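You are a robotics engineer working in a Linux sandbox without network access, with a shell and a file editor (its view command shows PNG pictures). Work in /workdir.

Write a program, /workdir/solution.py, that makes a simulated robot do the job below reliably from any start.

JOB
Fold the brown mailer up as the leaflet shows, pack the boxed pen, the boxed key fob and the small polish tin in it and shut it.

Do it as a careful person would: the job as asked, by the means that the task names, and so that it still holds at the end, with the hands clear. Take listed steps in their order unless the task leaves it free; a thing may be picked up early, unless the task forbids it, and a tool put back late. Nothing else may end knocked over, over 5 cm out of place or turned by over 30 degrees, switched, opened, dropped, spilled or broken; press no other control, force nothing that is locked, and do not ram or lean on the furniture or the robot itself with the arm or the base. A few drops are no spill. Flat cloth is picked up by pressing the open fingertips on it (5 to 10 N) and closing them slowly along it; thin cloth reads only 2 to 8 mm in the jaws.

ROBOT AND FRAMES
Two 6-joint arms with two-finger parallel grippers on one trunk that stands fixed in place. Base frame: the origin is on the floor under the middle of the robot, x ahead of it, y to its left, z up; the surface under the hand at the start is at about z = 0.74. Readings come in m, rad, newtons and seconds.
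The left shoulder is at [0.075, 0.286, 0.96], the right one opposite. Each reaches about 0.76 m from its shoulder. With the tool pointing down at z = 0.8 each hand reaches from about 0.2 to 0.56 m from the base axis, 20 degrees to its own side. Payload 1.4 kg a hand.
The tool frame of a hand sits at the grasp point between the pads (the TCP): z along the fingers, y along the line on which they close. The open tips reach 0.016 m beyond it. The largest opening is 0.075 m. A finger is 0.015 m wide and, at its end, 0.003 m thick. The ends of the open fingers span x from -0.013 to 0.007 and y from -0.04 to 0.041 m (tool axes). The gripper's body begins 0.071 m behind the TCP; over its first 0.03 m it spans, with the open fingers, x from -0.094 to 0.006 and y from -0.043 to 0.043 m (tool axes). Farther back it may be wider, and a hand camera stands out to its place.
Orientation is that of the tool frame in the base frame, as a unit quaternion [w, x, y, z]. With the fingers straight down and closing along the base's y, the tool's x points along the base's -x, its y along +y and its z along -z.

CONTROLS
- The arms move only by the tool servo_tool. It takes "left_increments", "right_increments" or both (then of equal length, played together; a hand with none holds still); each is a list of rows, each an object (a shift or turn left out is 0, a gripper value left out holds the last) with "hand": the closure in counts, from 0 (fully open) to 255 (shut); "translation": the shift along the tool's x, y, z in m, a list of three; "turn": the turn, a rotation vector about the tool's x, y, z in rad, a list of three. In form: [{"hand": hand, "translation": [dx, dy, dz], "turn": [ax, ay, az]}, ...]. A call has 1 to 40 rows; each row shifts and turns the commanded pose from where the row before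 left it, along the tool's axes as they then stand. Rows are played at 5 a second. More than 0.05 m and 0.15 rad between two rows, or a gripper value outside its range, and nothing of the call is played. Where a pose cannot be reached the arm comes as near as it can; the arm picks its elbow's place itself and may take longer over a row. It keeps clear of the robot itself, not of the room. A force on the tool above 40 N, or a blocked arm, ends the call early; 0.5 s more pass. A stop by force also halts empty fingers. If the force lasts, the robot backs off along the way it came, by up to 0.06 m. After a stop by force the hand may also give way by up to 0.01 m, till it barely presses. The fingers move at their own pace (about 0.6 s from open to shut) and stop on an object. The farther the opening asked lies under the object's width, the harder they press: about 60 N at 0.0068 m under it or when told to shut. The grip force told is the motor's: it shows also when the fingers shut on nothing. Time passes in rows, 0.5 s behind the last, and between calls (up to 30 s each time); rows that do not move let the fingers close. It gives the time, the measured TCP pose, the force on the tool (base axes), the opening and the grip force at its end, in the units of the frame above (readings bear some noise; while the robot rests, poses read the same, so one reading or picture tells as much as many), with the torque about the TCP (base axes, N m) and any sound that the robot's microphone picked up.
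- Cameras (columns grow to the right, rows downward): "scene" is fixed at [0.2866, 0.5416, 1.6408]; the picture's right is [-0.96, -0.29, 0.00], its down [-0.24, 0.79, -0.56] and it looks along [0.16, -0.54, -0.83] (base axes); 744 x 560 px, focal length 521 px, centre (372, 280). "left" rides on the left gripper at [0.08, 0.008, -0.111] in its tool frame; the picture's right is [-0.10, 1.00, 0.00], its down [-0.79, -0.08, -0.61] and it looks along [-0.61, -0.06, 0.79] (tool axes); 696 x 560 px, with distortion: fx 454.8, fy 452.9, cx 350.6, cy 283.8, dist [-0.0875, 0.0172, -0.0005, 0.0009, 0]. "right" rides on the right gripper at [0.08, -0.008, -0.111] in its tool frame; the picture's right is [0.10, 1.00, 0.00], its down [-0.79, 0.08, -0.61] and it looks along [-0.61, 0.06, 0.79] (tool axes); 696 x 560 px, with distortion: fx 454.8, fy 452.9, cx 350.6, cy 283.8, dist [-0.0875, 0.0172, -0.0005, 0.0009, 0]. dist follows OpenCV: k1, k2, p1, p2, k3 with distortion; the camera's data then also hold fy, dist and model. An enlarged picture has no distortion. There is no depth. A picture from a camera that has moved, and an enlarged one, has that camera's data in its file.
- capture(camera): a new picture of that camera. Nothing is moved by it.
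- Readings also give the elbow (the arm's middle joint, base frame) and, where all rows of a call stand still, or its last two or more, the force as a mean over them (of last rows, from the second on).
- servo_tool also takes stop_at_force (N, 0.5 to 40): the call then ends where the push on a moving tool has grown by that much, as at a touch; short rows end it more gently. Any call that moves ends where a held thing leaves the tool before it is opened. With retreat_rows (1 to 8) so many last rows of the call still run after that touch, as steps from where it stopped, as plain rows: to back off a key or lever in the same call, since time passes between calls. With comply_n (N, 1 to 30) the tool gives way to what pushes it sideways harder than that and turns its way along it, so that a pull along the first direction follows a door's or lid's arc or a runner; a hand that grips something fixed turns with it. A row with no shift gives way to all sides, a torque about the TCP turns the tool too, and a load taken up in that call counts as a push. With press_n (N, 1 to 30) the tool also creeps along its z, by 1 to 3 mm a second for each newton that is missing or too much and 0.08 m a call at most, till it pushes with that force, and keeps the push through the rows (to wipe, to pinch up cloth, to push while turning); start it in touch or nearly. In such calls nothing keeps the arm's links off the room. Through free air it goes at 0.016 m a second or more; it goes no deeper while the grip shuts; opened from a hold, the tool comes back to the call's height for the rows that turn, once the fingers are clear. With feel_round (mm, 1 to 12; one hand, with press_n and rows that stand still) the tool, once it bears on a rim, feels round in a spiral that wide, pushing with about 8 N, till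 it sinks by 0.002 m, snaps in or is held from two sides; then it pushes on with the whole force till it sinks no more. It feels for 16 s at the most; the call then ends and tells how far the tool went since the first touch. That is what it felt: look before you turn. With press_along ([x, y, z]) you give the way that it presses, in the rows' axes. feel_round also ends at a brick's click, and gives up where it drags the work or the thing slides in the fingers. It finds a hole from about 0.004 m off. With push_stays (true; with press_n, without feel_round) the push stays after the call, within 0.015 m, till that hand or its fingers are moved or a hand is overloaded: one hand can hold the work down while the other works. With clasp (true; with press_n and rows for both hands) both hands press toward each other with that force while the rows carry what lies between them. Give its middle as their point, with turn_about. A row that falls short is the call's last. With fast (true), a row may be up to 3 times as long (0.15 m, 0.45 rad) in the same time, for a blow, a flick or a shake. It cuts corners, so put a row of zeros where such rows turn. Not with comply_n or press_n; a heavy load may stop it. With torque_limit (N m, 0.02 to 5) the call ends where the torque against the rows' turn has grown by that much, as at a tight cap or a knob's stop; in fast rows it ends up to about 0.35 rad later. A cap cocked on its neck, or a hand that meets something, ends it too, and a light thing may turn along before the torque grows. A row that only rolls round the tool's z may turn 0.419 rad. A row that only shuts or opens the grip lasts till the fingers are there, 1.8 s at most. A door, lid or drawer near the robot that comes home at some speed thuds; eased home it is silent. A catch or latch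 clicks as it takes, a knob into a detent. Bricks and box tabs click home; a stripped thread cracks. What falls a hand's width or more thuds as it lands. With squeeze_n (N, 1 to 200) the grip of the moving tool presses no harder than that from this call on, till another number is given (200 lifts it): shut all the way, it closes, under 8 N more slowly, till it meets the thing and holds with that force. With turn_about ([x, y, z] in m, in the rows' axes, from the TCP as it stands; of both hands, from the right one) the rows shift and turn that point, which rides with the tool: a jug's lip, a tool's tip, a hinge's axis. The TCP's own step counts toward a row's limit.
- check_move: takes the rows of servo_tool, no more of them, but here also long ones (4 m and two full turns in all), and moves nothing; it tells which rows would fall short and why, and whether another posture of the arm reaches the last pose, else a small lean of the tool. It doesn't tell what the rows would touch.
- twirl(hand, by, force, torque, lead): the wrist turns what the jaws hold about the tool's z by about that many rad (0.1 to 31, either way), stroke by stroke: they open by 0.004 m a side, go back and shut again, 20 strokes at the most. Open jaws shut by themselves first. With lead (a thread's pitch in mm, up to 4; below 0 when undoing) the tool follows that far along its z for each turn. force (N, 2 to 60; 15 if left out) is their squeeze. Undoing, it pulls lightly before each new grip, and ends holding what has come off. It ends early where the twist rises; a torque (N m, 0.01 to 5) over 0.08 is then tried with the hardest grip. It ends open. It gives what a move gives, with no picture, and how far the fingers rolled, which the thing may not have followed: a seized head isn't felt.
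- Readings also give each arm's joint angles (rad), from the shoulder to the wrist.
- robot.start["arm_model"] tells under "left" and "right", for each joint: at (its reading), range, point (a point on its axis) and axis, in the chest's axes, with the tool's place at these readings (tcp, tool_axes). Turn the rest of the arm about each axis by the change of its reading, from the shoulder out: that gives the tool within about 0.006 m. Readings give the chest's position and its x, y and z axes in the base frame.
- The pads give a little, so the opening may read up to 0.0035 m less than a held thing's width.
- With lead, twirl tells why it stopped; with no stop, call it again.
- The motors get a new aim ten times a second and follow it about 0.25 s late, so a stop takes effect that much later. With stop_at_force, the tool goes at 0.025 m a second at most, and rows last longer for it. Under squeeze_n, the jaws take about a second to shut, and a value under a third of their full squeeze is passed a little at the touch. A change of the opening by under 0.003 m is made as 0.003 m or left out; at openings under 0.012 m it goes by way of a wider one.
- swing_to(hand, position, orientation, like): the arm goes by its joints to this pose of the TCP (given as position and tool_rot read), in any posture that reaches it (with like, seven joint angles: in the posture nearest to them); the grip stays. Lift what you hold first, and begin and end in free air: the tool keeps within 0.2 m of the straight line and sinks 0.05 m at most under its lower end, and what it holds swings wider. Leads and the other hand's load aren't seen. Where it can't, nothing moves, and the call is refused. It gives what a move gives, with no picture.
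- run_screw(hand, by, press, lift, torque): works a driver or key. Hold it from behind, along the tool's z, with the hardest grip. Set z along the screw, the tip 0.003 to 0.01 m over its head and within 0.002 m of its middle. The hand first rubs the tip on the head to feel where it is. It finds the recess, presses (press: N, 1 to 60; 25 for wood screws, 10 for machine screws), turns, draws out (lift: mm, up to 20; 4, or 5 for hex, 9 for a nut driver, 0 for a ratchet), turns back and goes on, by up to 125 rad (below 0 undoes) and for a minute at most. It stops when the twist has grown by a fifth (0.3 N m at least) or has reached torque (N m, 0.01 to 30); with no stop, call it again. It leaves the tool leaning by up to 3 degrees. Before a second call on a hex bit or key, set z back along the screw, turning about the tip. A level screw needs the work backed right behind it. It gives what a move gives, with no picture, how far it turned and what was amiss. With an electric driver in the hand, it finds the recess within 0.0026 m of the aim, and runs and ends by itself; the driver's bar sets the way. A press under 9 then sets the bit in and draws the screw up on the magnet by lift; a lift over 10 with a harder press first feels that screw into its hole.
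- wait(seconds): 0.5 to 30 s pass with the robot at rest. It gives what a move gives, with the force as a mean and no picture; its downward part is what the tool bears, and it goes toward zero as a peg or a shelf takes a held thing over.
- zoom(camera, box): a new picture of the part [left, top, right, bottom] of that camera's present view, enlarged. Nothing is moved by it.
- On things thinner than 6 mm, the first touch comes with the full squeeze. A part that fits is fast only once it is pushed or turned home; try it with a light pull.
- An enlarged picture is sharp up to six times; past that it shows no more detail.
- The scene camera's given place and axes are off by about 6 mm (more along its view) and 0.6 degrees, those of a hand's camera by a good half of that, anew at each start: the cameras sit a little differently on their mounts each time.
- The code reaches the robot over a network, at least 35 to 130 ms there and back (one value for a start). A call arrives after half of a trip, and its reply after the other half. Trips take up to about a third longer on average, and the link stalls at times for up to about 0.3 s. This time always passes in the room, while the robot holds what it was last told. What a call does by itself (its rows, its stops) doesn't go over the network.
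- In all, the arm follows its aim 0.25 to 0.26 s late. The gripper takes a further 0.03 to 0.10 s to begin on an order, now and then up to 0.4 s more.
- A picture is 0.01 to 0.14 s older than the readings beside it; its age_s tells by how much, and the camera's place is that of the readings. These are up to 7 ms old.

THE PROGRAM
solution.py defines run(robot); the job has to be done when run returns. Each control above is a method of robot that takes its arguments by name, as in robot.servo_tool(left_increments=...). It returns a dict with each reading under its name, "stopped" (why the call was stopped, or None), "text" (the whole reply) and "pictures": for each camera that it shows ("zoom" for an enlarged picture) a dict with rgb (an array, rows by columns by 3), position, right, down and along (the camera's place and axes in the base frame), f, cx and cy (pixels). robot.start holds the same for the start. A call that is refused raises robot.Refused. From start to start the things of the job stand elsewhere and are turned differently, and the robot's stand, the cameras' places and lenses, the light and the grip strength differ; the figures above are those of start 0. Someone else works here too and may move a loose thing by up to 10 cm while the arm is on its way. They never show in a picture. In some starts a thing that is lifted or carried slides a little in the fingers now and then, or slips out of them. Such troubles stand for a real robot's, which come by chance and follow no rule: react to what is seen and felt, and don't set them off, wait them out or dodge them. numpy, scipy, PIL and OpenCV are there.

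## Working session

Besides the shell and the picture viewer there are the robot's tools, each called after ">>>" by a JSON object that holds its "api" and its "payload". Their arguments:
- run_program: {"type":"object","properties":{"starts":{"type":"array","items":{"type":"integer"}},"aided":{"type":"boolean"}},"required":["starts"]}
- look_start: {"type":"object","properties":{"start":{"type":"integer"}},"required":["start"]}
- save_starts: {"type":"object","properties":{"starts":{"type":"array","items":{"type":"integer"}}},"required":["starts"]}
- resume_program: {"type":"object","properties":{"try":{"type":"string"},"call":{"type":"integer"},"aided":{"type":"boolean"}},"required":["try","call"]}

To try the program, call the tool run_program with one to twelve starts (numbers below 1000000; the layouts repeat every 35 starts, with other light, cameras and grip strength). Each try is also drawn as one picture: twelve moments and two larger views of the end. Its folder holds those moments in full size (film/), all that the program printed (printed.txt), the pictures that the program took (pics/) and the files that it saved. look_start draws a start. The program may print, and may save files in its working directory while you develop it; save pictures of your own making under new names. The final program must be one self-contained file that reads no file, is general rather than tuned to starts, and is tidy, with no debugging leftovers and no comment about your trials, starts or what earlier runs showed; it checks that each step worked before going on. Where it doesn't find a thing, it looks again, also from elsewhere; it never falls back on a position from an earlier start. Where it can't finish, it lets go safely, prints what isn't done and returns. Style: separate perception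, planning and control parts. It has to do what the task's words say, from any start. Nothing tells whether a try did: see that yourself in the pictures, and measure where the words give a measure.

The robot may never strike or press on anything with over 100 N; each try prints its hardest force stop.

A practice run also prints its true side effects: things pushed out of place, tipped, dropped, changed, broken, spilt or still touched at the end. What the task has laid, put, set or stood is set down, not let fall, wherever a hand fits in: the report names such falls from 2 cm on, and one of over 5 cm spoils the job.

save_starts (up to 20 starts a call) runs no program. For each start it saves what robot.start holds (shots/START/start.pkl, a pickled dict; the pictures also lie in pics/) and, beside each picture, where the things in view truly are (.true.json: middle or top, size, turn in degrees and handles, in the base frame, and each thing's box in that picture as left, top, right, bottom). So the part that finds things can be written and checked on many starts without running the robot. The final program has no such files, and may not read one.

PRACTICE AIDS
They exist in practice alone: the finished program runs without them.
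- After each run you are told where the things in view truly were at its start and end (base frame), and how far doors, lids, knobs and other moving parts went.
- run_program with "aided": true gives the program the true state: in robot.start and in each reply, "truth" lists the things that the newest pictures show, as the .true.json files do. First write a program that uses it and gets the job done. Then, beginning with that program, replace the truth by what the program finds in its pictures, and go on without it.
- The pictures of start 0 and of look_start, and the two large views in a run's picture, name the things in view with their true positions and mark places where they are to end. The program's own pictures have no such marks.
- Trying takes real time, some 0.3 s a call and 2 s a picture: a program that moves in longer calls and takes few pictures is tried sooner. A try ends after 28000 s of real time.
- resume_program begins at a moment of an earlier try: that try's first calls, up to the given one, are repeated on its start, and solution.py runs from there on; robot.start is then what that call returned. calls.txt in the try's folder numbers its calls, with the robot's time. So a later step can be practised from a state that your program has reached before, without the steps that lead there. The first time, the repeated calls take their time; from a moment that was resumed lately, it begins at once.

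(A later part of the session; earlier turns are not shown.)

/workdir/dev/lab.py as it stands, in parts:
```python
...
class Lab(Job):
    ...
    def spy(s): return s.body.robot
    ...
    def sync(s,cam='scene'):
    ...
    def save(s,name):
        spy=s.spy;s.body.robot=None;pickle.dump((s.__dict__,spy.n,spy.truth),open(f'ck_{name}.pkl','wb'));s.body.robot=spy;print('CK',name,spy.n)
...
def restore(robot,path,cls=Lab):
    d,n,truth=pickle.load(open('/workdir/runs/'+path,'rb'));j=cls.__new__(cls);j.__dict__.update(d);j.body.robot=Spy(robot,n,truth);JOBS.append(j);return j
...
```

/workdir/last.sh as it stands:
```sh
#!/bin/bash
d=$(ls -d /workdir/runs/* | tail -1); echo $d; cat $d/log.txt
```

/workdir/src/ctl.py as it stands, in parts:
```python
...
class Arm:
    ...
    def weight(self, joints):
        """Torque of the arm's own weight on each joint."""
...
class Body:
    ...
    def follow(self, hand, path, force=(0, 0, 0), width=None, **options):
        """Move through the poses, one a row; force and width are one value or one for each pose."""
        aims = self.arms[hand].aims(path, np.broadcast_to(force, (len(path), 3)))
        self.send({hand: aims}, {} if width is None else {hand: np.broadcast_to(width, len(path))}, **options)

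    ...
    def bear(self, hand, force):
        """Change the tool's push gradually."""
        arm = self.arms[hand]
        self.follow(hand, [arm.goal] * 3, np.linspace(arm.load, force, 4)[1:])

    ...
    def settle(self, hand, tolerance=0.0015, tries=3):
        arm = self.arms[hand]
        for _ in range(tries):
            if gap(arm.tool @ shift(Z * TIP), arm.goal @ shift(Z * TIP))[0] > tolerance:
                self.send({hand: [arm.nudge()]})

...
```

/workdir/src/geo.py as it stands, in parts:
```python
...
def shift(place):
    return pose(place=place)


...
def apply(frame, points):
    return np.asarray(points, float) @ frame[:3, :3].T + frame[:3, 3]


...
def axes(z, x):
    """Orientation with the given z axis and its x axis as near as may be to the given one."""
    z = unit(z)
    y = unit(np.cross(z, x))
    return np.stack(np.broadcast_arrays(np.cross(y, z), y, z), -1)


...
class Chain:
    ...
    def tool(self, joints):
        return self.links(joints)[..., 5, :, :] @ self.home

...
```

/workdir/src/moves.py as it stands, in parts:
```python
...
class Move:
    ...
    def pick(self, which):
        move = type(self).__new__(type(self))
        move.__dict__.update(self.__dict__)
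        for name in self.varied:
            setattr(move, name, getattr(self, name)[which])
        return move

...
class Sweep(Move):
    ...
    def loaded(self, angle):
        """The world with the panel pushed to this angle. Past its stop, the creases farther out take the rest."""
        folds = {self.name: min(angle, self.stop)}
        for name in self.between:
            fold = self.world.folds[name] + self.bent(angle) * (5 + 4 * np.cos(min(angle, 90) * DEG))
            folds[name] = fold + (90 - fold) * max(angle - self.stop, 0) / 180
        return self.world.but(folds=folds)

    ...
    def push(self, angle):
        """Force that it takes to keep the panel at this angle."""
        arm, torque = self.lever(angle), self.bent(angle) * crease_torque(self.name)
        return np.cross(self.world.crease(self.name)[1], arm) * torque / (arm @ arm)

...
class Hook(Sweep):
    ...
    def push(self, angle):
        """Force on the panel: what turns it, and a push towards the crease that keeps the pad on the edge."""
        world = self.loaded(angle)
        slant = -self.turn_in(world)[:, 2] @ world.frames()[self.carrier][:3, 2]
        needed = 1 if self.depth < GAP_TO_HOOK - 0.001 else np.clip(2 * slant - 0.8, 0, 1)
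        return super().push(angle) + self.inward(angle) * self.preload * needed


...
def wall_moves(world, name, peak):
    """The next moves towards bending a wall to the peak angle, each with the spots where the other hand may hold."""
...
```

>>> {"api": "resume_program", "payload": {"try": "runs/037_start17", "call": 289, "aided": true}}

```text
start 17: the program ran to its end; ended at 486 s after 44 calls; force stops 0; side effects: mb box is still touched; picture: runs/039_start17/film.png
truly, at the start (base frame, m): brown mailer middle [0.341, 0.09, 0.741], turned -69.0 degrees; boxed pen middle [0.413, -0.265, 0.766], turned -139.0 degrees; brown mailer inside top [0.345, 0.092, 0.743], turned -69.0 degrees; boxed key fob middle [0.37, -0.329, 0.766], turned -139.0 degrees; small polish tin middle [0.29, -0.226, 0.766], turned -139.0 degrees; brown mailer front wall middle [0.251, 0.055, 0.741], turned to 0.0 degrees (shut 90.0, open 0.0); order board middle [0.365, -0.267, 0.749], turned -139.0 degrees; brown mailer right front ear middle [0.299, -0.064, 0.741], turned to -0.0 degrees (shut 90.0, open 0.0); brown mailer right outer wall middle [0.392, -0.039, 0.741], turned to 0.0 degrees (shut 90.0, open 0.0); brown mailer left front ear middle [0.206, 0.174, 0.741], turned to -0.0 degrees (shut 90.0, open 0.0); brown mailer right inner wall middle [0.42, -0.111, 0.741], turned to 0.0 degrees (shut 90.0, open 0.0); brown mailer right wall top middle [0.406, -0.076, 0.741], turned to 0.0 degrees (shut 90.0, open 0.0); brown mailer back wall middle [0.432, 0.125, 0.741], turned to -0.0 degrees (shut 90.0, open 0.0); brown mailer left outer wall middle [0.291, 0.219, 0.741], turned to 0.0 degrees (shut 90.0, open 0.0); brown mailer right back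 ear middle [0.477, 0.006, 0.741], turned to 0.0 degrees (shut 90.0, open 0.0); brown mailer left wall top middle [0.276, 0.256, 0.741], turned to 0.0 degrees (shut 90.0, open 0.0)
truly, at the end (base frame, m): brown mailer middle [0.413, 0.152, 0.741], turned -64.0 degrees; boxed pen middle [0.413, -0.265, 0.766], turned -139.0 degrees; boxed key fob middle [0.37, -0.329, 0.766], turned -139.0 degrees; small polish tin middle [0.29, -0.226, 0.766], turned -139.0 degrees; brown mailer right front ear middle [0.382, -0.004, 0.743], turned to 1.2 degrees (shut 90.0, open 0.0); brown mailer back wall middle [0.474, 0.181, 0.777], turned to 80.5 degrees (shut 90.0, open 0.0); brown mailer front wall middle [0.326, 0.111, 0.742], turned to 1.0 degrees (shut 90.0, open 0.0); brown mailer left outer wall middle [0.353, 0.278, 0.742], turned to 0.0 degrees (shut 90.0, open 0.0); brown mailer left back ear middle [0.419, 0.297, 0.775], turned to -1.0 degrees (shut 90.0, open 0.0); brown mailer right outer wall middle [0.473, 0.027, 0.742], turned to 0.0 degrees (shut 90.0, open 0.0); brown mailer lid middle [0.467, 0.178, 0.87], turned to 22.5 degrees (shut 90.0, open 0.0); brown mailer left front ear middle [0.272, 0.226, 0.742], turned to 0.0 degrees (shut 90.0, open 0.0); brown mailer left wall top middle [0.337, 0.313, 0.742], turned to 0.0 degrees (shut 90.0, open 0.0); brown mailer right wall top middle [0.49, -0.008, 0.742], turned to 0.1 degrees (shut 90.0, open 0.0); brown mailer left lid wing middle [0.415, 0.285, 0.87], turned to 1.3 degrees (shut 90.0, open 0.0); brown mailer right inner wall middle [0.507, -0.043, 0.742], turned to -0.0 degrees (shut 90.0, open 0.0)
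truly, parts that move: brown mailer front wall turns from 90 (shut) to 0 (open) degrees: 0 at the start, 0 to 1.7 on the way, 1 at the end; brown mailer right front ear turns from 90 (shut) to 0 (open) degrees: -0 at the start, -0 to 1.2 on the way, 1.2 at the end; brown mailer right outer wall turns from 90 (shut) to 0 (open) degrees: 0 at the start, 0 to 0 on the way, 0 at the end; brown mailer left front ear turns from 90 (shut) to 0 (open) degrees: -0 at the start, -0 to -0 on the way, 0 at the end; brown mailer right inner wall turns from 90 (shut) to 0 (open) degrees: 0 at the start, 0 to 0 on the way, -0 at the end; brown mailer right wall top turns from 90 (shut) to 0 (open) degrees: 0 at the start, 0 to 0.1 on the way, 0.1 at the end; brown mailer back wall turns from 90 (shut) to 0 (open) degrees: -0 at the start, -0 to 80.5 on the way, 80.5 at the end; brown mailer left outer wall turns from 90 (shut) to 0 (open) degrees: 0 at the start, 0 to 0 on the way, 0 at the end
```

```bash
cd /workdir; ./last.sh | cut -c1-160
```

```text
/workdir/runs/039_start17
near [0.8 0.3 3.5] 0.0
in [-0.3 -1.6  2.5] -0.0
2 [-0.2 -1.   0.7] 1.7
4 [ 0.3 -0.1  2.7] 0.8
6 [18.9  3.8 12.1] 0.8
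8 [21.   4.9 13.5] 0.8
near [2.2 0.7 4.1] 0.8
in [-4.9  0.1  2.7] 0.8
2 [-0.5  1.3  1. ] 1.2
4 [9.7 2.9 7.1] 1.0
6 [18.3  4.5 12.7] 1.0
8 [22.   4.5 15.5] 1.0
real 41
```

View /workdir/runs/039_start17/tips.png

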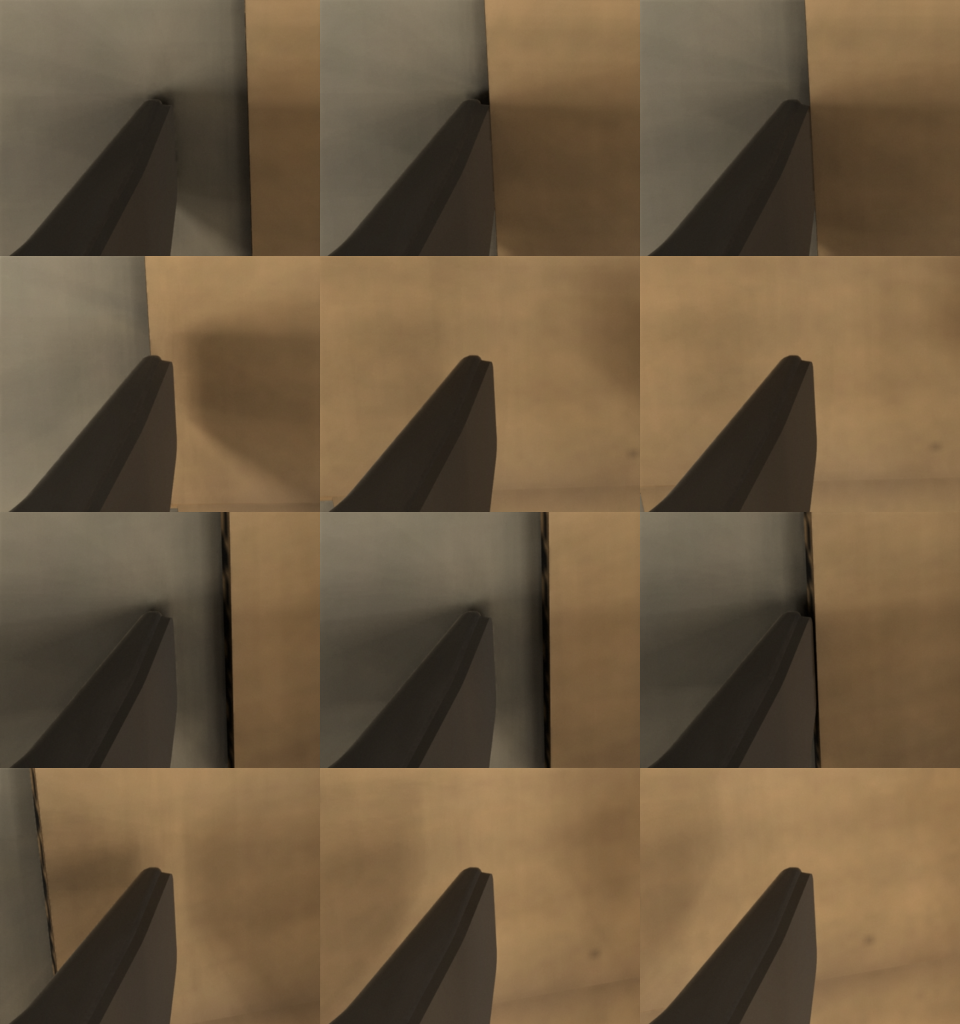

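```bash
cd /workdir; cat > solution.py <<'E'
import sys; sys.path.insert(0,'/workdir/dev')
from lab import *
@quiet
def run(robot):
    j=restore(robot,'037_start17/ck_e.pkl');w=j.world;b=j.body
    j.sync();h='right';a=j.arms[h]
    for tilt,lean,skew,P,angs in ((6,0,0,3,(18,36)),(6,0,0,3,(36,)),(6,5,8,3,(18,36)),(6,5,8,5,(18,36)),(6,-5,-8,4,(18,36)),(6,5,8,5,(36,)),(15,5,8,4,(18,36))):
        j.sync(None)
        m=wall_moves(w.but(folds={'front wall':0}),'front wall',150)[1][0].pick(0);m.preload=P;m.follow=.5;m.spot=np.array([-.1315,-.085,0])
        R=rot(Z,-skew*DEG)@rot(Y,-tilt*DEG)@rot(X,-lean*DEG)@axes(-Z,Y)
        m.turn=w.place[:3,:3]@R;m.side=np.sign(-R[0,1])
        def err(): return w.place[:3,:3].T@(apply(a.tool,Z*TIP)-apply(a.goal,Z*TIP))*1e3
        near,there=shift(-Z*.002)@m.at(m.world,.008),shift(-Z*.002)@m.at(m.world)
        b.go(h,shift(Z*.015)@near,width=OPEN);b.go(h,shift(Z*.006)@near);b.settle(h)
        b.go(h,near,step=.003);b.bear(h,-1.5*Z)
        b.go(h,there,step=.003,force=-1.5*Z);b.bear(h,m.push(0)-2*Z);e=err()
        b.follow(h,[m.at(m.loaded(x)) for x in angs],[m.push(x) for x in angs]);f=j.spy.truth['front wall']['now']
        print((tilt,lean,skew,P,angs),e,err(),f)
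        b.bear(h,np.zeros(3));b.go(h,shift(Z*.01)@m.at(m.loaded(36),.03));f=j.spy.truth['front wall']['now'];print('rest',f)
        if f>4: break
    j.save('e')
E
```

```text
(no output)
```

>>> {"api": "resume_program", "payload": {"try": "runs/037_start17", "call": 289, "aided": true}}

```text
start 17: the program ran to its end; ended at 547 s after 89 calls; force stops 0; side effects: mb box is still touched; picture: runs/040_start17/film.png
truly, at the start (base frame, m): brown mailer middle [0.341, 0.09, 0.741], turned -69.0 degrees; boxed pen middle [0.413, -0.265, 0.766], turned -139.0 degrees; brown mailer inside top [0.345, 0.092, 0.743], turned -69.0 degrees; boxed key fob middle [0.37, -0.329, 0.766], turned -139.0 degrees; small polish tin middle [0.29, -0.226, 0.766], turned -139.0 degrees; brown mailer front wall middle [0.251, 0.055, 0.741], turned to 0.0 degrees (shut 90.0, open 0.0); order board middle [0.365, -0.267, 0.749], turned -139.0 degrees; brown mailer right front ear middle [0.299, -0.064, 0.741], turned to -0.0 degrees (shut 90.0, open 0.0); brown mailer right outer wall middle [0.392, -0.039, 0.741], turned to 0.0 degrees (shut 90.0, open 0.0); brown mailer left front ear middle [0.206, 0.174, 0.741], turned to -0.0 degrees (shut 90.0, open 0.0); brown mailer right inner wall middle [0.42, -0.111, 0.741], turned to 0.0 degrees (shut 90.0, open 0.0); brown mailer right wall top middle [0.406, -0.076, 0.741], turned to 0.0 degrees (shut 90.0, open 0.0); brown mailer back wall middle [0.432, 0.125, 0.741], turned to -0.0 degrees (shut 90.0, open 0.0); brown mailer left outer wall middle [0.291, 0.219, 0.741], turned to 0.0 degrees (shut 90.0, open 0.0); brown mailer right back ear middle [0.477, 0.006, 0.741], turned to 0.0 degrees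 (shut 90.0, open 0.0); brown mailer left wall top middle [0.276, 0.256, 0.741], turned to 0.0 degrees (shut 90.0, open 0.0)
truly, at the end (base frame, m): brown mailer middle [0.445, 0.193, 0.741], turned -32.0 degrees; boxed pen middle [0.413, -0.265, 0.766], turned -139.0 degrees; brown mailer inside top [0.447, 0.196, 0.743], turned -32.0 degrees; boxed key fob middle [0.37, -0.329, 0.766], turned -139.0 degrees; small polish tin middle [0.29, -0.226, 0.766], turned -139.0 degrees; brown mailer back wall middle [0.482, 0.252, 0.776], turned to 77.0 degrees (shut 90.0, open 0.0); brown mailer right front ear middle [0.501, 0.044, 0.742], turned to 1.0 degrees (shut 90.0, open 0.0); brown mailer front wall middle [0.393, 0.111, 0.742], turned to 0.5 degrees (shut 90.0, open 0.0); brown mailer left outer wall middle [0.327, 0.267, 0.742], turned to 0.0 degrees (shut 90.0, open 0.0); brown mailer left back ear middle [0.374, 0.32, 0.775], turned to -0.9 degrees (shut 90.0, open 0.0); brown mailer left front ear middle [0.286, 0.18, 0.742], turned to 0.0 degrees (shut 90.0, open 0.0); brown mailer left wall top middle [0.295, 0.288, 0.742], turned to 0.0 degrees (shut 90.0, open 0.0); brown mailer lid middle [0.482, 0.251, 0.87], turned to 21.5 degrees (shut 90.0, open 0.0); brown mailer left lid wing middle [0.381, 0.314, 0.87], turned to 1.3 degrees (shut 90.0, open 0.0); brown mailer right outer wall middle [0.562, 0.119, 0.742], turned to 0.0 degrees (shut 90.0, open 0.0); brown mailer left inner wall middle [0.262, 0.309, 0.742], turned to -0.0 degrees (shut 90.0, open 0.0)
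truly, parts that move: brown mailer front wall turns from 90 (shut) to 0 (open) degrees: 0 at the start, 0 to 1.2 on the way, 0.5 at the end; brown mailer right front ear turns from 90 (shut) to 0 (open) degrees: -0 at the start, -0 to 1.2 on the way, 1 at the end; brown mailer right outer wall turns from 90 (shut) to 0 (open) degrees: 0 at the start, 0 to 0 on the way, 0 at the end; brown mailer left front ear turns from 90 (shut) to 0 (open) degrees: -0 at the start, -0 to -0 on the way, 0 at the end; brown mailer right inner wall turns from 90 (shut) to 0 (open) degrees: 0 at the start, 0 to 0 on the way, -0 at the end; brown mailer right wall top turns from 90 (shut) to 0 (open) degrees: 0 at the start, 0 to 0.1 on the way, 0 at the end; brown mailer back wall turns from 90 (shut) to 0 (open) degrees: -0 at the start, -0 to 80.5 on the way, 77 at the end; brown mailer left outer wall turns from 90 (shut) to 0 (open) degrees: 0 at the start, 0 to 0 on the way, 0 at the end
```

```bash
cd /workdir; ./last.sh | cut -c1-160
```

```text
/workdir/runs/040_start17
(6, 0, 0, 3, (18, 36)) [-0.  -1.5  2.7] [37.3  4.6  4.4] 0.9
rest 0.9
(6, 0, 0, 3, (36,)) [-1.  -0.6  2.6] [34.   1.7  6.5] 1.1
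rest 1.1
(6, 5, 8, 3, (18, 36)) [-7.2  2.   1.5] [-1.1 -1.9 -8. ] 0.9
rest 0.9
(6, 5, 8, 5, (18, 36)) [-2.8  0.2  2.2] [72.9  5.9 10.6] 1.2
rest 1.2
(6, -5, -8, 4, (18, 36)) [-2.8  0.   2.2] [33.2 -2.6  6.7] 1.2
rest 1.2
(6, 5, 8, 5, (36,)) [-2.7  1.3  1.8] [27.6 -6.8  1.9] 1.1
rest 1.1
(15, 5, 8, 4, (18, 36)) [-7.9  1.7  1.2] [21.1  6.3 10.4] 0.5
rest 0.5
CK e 378
real 113
```

```bash
cd /workdir; cat > solution.py <<'E'
import sys; sys.path.insert(0,'/workdir/dev')
from lab import *
@quiet
def run(robot):
    j=restore(robot,'034_start17/ck_fail.pkl');w=j.world;b=j.body
    j.sync();h='right';a=j.arms[h]
    for tilt,lean,skew,P,D in ((6,0,0,4,8),(6,6,6,4,8),(12,6,6,4,8),(6,6,6,3,12),(6,-6,-6,4,8),(20,6,6,4,8),(6,6,6,5.5,10)):
        j.sync(None)
        m=wall_moves(w.but(folds={'front wall':0}),'front wall',150)[1][0].pick(0);m.preload=P;m.follow=.8;m.spot=np.array([-.1315,-.075,0])
        R=rot(Z,-skew*DEG)@rot(Y,-tilt*DEG)@rot(X,-lean*DEG)@axes(-Z,Y)
        m.turn=w.place[:3,:3]@R;m.side=np.sign(-R[0,1])
        def err(): return w.place[:3,:3].T@(apply(a.tool,Z*TIP)-apply(a.goal,Z*TIP))*1e3
        def raw(): return (apply(a.chain.tool(a.motors+FLEX*a.weight(a.motors)),[0,m.side*OPEN/2,TIP])[2]-TABLE)*1e3
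        near,there=shift(-Z*.002)@m.at(m.world,.008),shift(-Z*.002)@m.at(m.world)
        b.go(h,shift(Z*.015)@near,width=OPEN);b.go(h,shift(Z*.006)@near);b.settle(h)
        b.go(h,near,step=.003);b.bear(h,-2*Z);z=[raw()]
        b.go(h,there,step=.003,force=-1*Z);b.bear(h,m.push(0)-1*Z);z+=[raw()];e=err()
        b.bear(h,m.push(0)-D*Z);z+=[raw()];b.bear(h,m.push(0)-1.5*Z);z+=[raw()];out=[]
        for angs in ((2,4),(6,8),(10,12)):
            b.follow(h,[m.at(m.loaded(x)) for x in angs],[m.push(x) for x in angs]);f=j.spy.truth['front wall']['now'];out+=[(f,round(float(raw()-70*np.sin(f*DEG)),1))]
            if err()[0]>8: break
        print((tilt,lean,skew,P,D),e,np.array(z),out,j.spy.truth['brown mailer']['yaw'])
        b.bear(h,np.zeros(3));b.go(h,shift(Z*.01)@m.at(m.loaded(12),.02))
    j.save('e')
E
```

```text
(no output)
```

>>> {"api": "resume_program", "payload": {"try": "runs/034_start17", "call": 240, "aided": true}}

```text
start 17: the program ran to its end; ended at 507 s after 111 calls; force stops 0; side effects: mb box is still touched; picture: runs/041_start17/film.png
truly, at the start (base frame, m): brown mailer middle [0.341, 0.09, 0.741], turned -69.0 degrees; boxed pen middle [0.413, -0.265, 0.766], turned -139.0 degrees; brown mailer inside top [0.345, 0.092, 0.743], turned -69.0 degrees; boxed key fob middle [0.37, -0.329, 0.766], turned -139.0 degrees; small polish tin middle [0.29, -0.226, 0.766], turned -139.0 degrees; brown mailer front wall middle [0.251, 0.055, 0.741], turned to 0.0 degrees (shut 90.0, open 0.0); order board middle [0.365, -0.267, 0.749], turned -139.0 degrees; brown mailer right front ear middle [0.299, -0.064, 0.741], turned to -0.0 degrees (shut 90.0, open 0.0); brown mailer right outer wall middle [0.392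, -0.039, 0.741], turned to 0.0 degrees (shut 90.0, open 0.0); brown mailer left front ear middle [0.206, 0.174, 0.741], turned to -0.0 degrees (shut 90.0, open 0.0); brown mailer right inner wall middle [0.42, -0.111, 0.741], turned to 0.0 degrees (shut 90.0, open 0.0); brown mailer right wall top middle [0.406, -0.076, 0.741], turned to 0.0 degrees (shut 90.0, open 0.0); brown mailer back wall middle [0.432, 0.125, 0.741], turned to -0.0 degrees (shut 90.0, open 0.0); brown mailer left outer wall middle [0.291, 0.219, 0.741], turned to 0.0 degrees (shut 90.0, open 0.0); brown mailer right back ear middle [0.477, 0.006, 0.741], turned to 0.0 degrees (shut 90.0, open 0.0); brown mailer left wall top middle [0.276, 0.256, 0.741], turned to 0.0 degrees (shut 90.0, open 0.0)
truly, at the end (base frame, m): brown mailer middle [0.418, 0.157, 0.741], turned -63.0 degrees; boxed pen middle [0.413, -0.265, 0.766], turned -139.0 degrees; brown mailer inside top [0.422, 0.159, 0.743], turned -63.0 degrees; boxed key fob middle [0.37, -0.329, 0.766], turned -139.0 degrees; brown mailer front wall middle [0.332, 0.113, 0.742], turned to 1.2 degrees (shut 90.0, open 0.0); brown mailer right front ear middle [0.391, 0.0, 0.743], turned to 1.2 degrees (shut 90.0, open 0.0); brown mailer back wall middle [0.479, 0.187, 0.777], turned to 80.4 degrees (shut 90.0, open 0.0); brown mailer right outer wall middle [0.481, 0.033, 0.741], turned to -0.0 degrees (shut 90.0, open 0.0); brown mailer left front ear middle [0.275, 0.227, 0.742], turned to 0.0 degrees (shut 90.0, open 0.0); brown mailer lid middle [0.472, 0.184, 0.87], turned to 22.5 degrees (shut 90.0, open 0.0); brown mailer right wall top middle [0.499, -0.002, 0.742], turned to 0.1 degrees (shut 90.0, open 0.0); brown mailer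 right back ear middle [0.537, 0.074, 0.775], turned to -1.0 degrees (shut 90.0, open 0.0); brown mailer left outer wall middle [0.356, 0.281, 0.742], turned to 0.0 degrees (shut 90.0, open 0.0); brown mailer right lid wing middle [0.525, 0.078, 0.87], turned to 0.3 degrees (shut 90.0, open 0.0); brown mailer right inner wall middle [0.516, -0.036, 0.742], turned to -0.0 degrees (shut 90.0, open 0.0); brown mailer left back ear middle [0.421, 0.301, 0.775], turned to -1.0 degrees (shut 90.0, open 0.0)
truly, parts that move: brown mailer front wall turns from 90 (shut) to 0 (open) degrees: 0 at the start, 0 to 6.9 on the way, 1.2 at the end; brown mailer right front ear turns from 90 (shut) to 0 (open) degrees: -0 at the start, -0 to 1.2 on the way, 1.2 at the end; brown mailer right outer wall turns from 90 (shut) to 0 (open) degrees: 0 at the start, 0 to 0 on the way, -0 at the end; brown mailer left front ear turns from 90 (shut) to 0 (open) degrees: -0 at the start, -0 to -0 on the way, 0 at the end; brown mailer right inner wall turns from 90 (shut) to 0 (open) degrees: 0 at the start, 0 to 0 on the way, -0 at the end; brown mailer right wall top turns from 90 (shut) to 0 (open) degrees: 0 at the start, 0 to 0.1 on the way, 0.1 at the end; brown mailer back wall turns from 90 (shut) to 0 (open) degrees: -0 at the start, -0 to 80.9 on the way, 80.4 at the end; brown mailer left outer wall turns from 90 (shut) to 0 (open) degrees: 0 at the start, 0 to 0 on the way, 0 at the end
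```

```bash
cd /workdir; ./last.sh | cut -c1-160
```

```text
/workdir/runs/041_start17
(6, 0, 0, 4, 8) [-1.9 -0.7  2.2] [-0.3  0.1 -0.8 -0.1] [(3.6, 0.1), (0.7, 18.0)] -67.0
(6, 6, 6, 4, 8) [-1.8 -0.1  2.9] [ 0.5  1.1 -0.2  0.8] [(3.7, 0.3), (6.9, 0.5), (0.0, 24.9)] -66.0
(12, 6, 6, 4, 8) [-0.1 -0.6  3.7] [0.5 2.  0.3 1.4] [(4.1, 1.7), (0.8, 23.3)] -66.0
(6, 6, 6, 3, 12) [ 1.3 -1.   4.9] [ 0.3  2.7 -0.6  0.9] [(3.3, 1.7), (0.9, 19.2)] -66.0
(6, -6, -6, 4, 8) [-2.8  0.6  2.7] [ 0.4  1.3 -0.4  0.5] [(1.2, 7.5)] -65.0
(20, 6, 6, 4, 8) [-1.2  0.6  3.5] [0.9 2.6 0.4 1.6] [(4.9, 2.3), (0.6, 28.7)] -64.0
(6, 6, 6, 5.5, 10) [-0.3 -1.2  3.3] [ 0.1  1.7 -0.2  0.8] [(1.2, 17.3)] -63.0
CK e 351
real 140
```

```bash
cd /workdir; ls; wc -l src/*.py dev/*.py solution.py; cat src/box.py
```

```text
dev
last.sh
old
pics
runs
shots
solution.py
src
start0
   67 src/box.py
  179 src/ctl.py
  221 src/geo.py
  190 src/job.py
  377 src/moves.py
  179 src/plan.py
    3 src/see.py
   16 dev/dry.py
    4 dev/ed.py
   25 dev/feas.py
   66 dev/kin.py
   93 dev/lab.py
   17 dev/layouts.py
   61 dev/model.py
    9 dev/mont.py
   10 dev/top.py
  121 dev/vis.py
   24 solution.py
 1662 total
from geo import *
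# ======================================================================================================================
# Model of the mailer. Its frame lies under the middle of the floor panel: x towards the lid, y to the left.
# ======================================================================================================================

CARD = 0.003
HALF_DEPTH, HALF_WIDTH, HEIGHT = 0.0614, 0.1034, 0.0716


class Panel:
    """A panel as it lies in the flat blank, with the crease that joins it to its parent."""

    def __init__(self, parent, hinge, axis, outline):
        self.parent, self.hinge, self.axis = parent, np.r_[hinge, CARD / 2], axis
        outline = np.array(outline, float)
        following = np.roll(outline, -1, 0)
        area = np.sum(outline[:, 0] * following[:, 1] - outline[:, 1] * following[:, 0])
        self.outline = outline if area > 0 else outline[::-1]
        self.sides = ConvexHull(outline).equations
        self.outward = np.cross(Z, axis)


def make_panels():
    def mirrored(half):
        return half + [(x, -y) for x, y in half[::-1]]

    notch = [(-0.1315 + 0.011 * np.sin(a), 0.011 * np.cos(a)) for a in (1.05, 0.52, 0)]
    corner = [(0.293 + 0.023 * np.sin(a), 0.0644 + 0.023 * np.cos(a)) for a in np.linspace(0, np.pi / 2, 5)]
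    ear = [(0.0647, 0.0998), (0.0647, 0.153), (0.0683, 0.1568), (0.114, 0.1568), (0.1273, 0.1323), (0.13, 0.0998)]
    wing = [(0.135, 0.0924), (0.136, 0.1005), (0.14, 0.11), (0.147, 0.1205), (0.156, 0.1312), (0.183, 0.1535),
            (0.2223, 0.1535), (0.2443, 0.0924)]
    outer = [(-0.0625, 0.1034), (-0.0625, 0.1742), (0.0625, 0.1742), (0.0625, 0.1034)]
    top = [(-0.0585, 0.1742), (-0.0585, 0.181), (0.0585, 0.181), (0.0585, 0.1742)]
    inner = [(-0.0585, 0.181), (-0.0553, 0.249), (0.0553, 0.249), (0.0585, 0.181)]
    panels = {
        'floor': Panel(None, (0, 0), Y, mirrored([(-0.0614, 0.1034), (0.0614, 0.1034)])),
        'front wall': Panel('floor', (-0.0614, 0), Y,
                            mirrored(notch + [(-0.1315, 0.0998), (-0.0614, 0.0998)]) + [(-0.1205, 0)]),
        'back wall': Panel('floor', (0.0614, 0), -Y, mirrored([(0.0614, 0.0998), (0.1327, 0.0998)])),
        'lid': Panel('back wall', (0.1327, 0), -Y, mirrored([(0.1327, 0.0924), (0.2513, 0.0924)])),
        'tuck flap': Panel('lid', (0.2513, 0), -Y, mirrored([(0.2513, 0.0874)] + corner))}
    for side in HANDS:
        for name, parent, outline in (('front ear', 'front wall', np.array(ear) * [-1, 1]),
                                      ('back ear', 'back wall', ear), ('lid wing', 'lid', wing),
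                                      ('outer wall', 'floor', outer), ('wall top', f'{side} outer wall', top),
                                      ('inner wall', f'{side} wall top', inner)):
            outline = np.array(outline) * [1, SIGN[side]]
            panels[f'{side} {name}'] = Panel(parent, (0, outline[0, 1]), SIGN[side] * X, outline)
    return panels


PANELS = make_panels()
FLAT = {name: 0.0 for name in PANELS}


def panel_frames(folds):
    """How each panel has moved from the flat blank, for fold angles in degrees."""
    frames = {None: np.eye(4)}
    for name, panel in PANELS.items():
        frames[name] = frames[panel.parent] @ about(panel.hinge, panel.axis, folds[name] * DEG)
    del frames[None]
    return frames


def carried(name):
    """The panel and all that hang on it."""
    return [name] + [each for child, panel in PANELS.items() if panel.parent == name for each in carried(child)]
```

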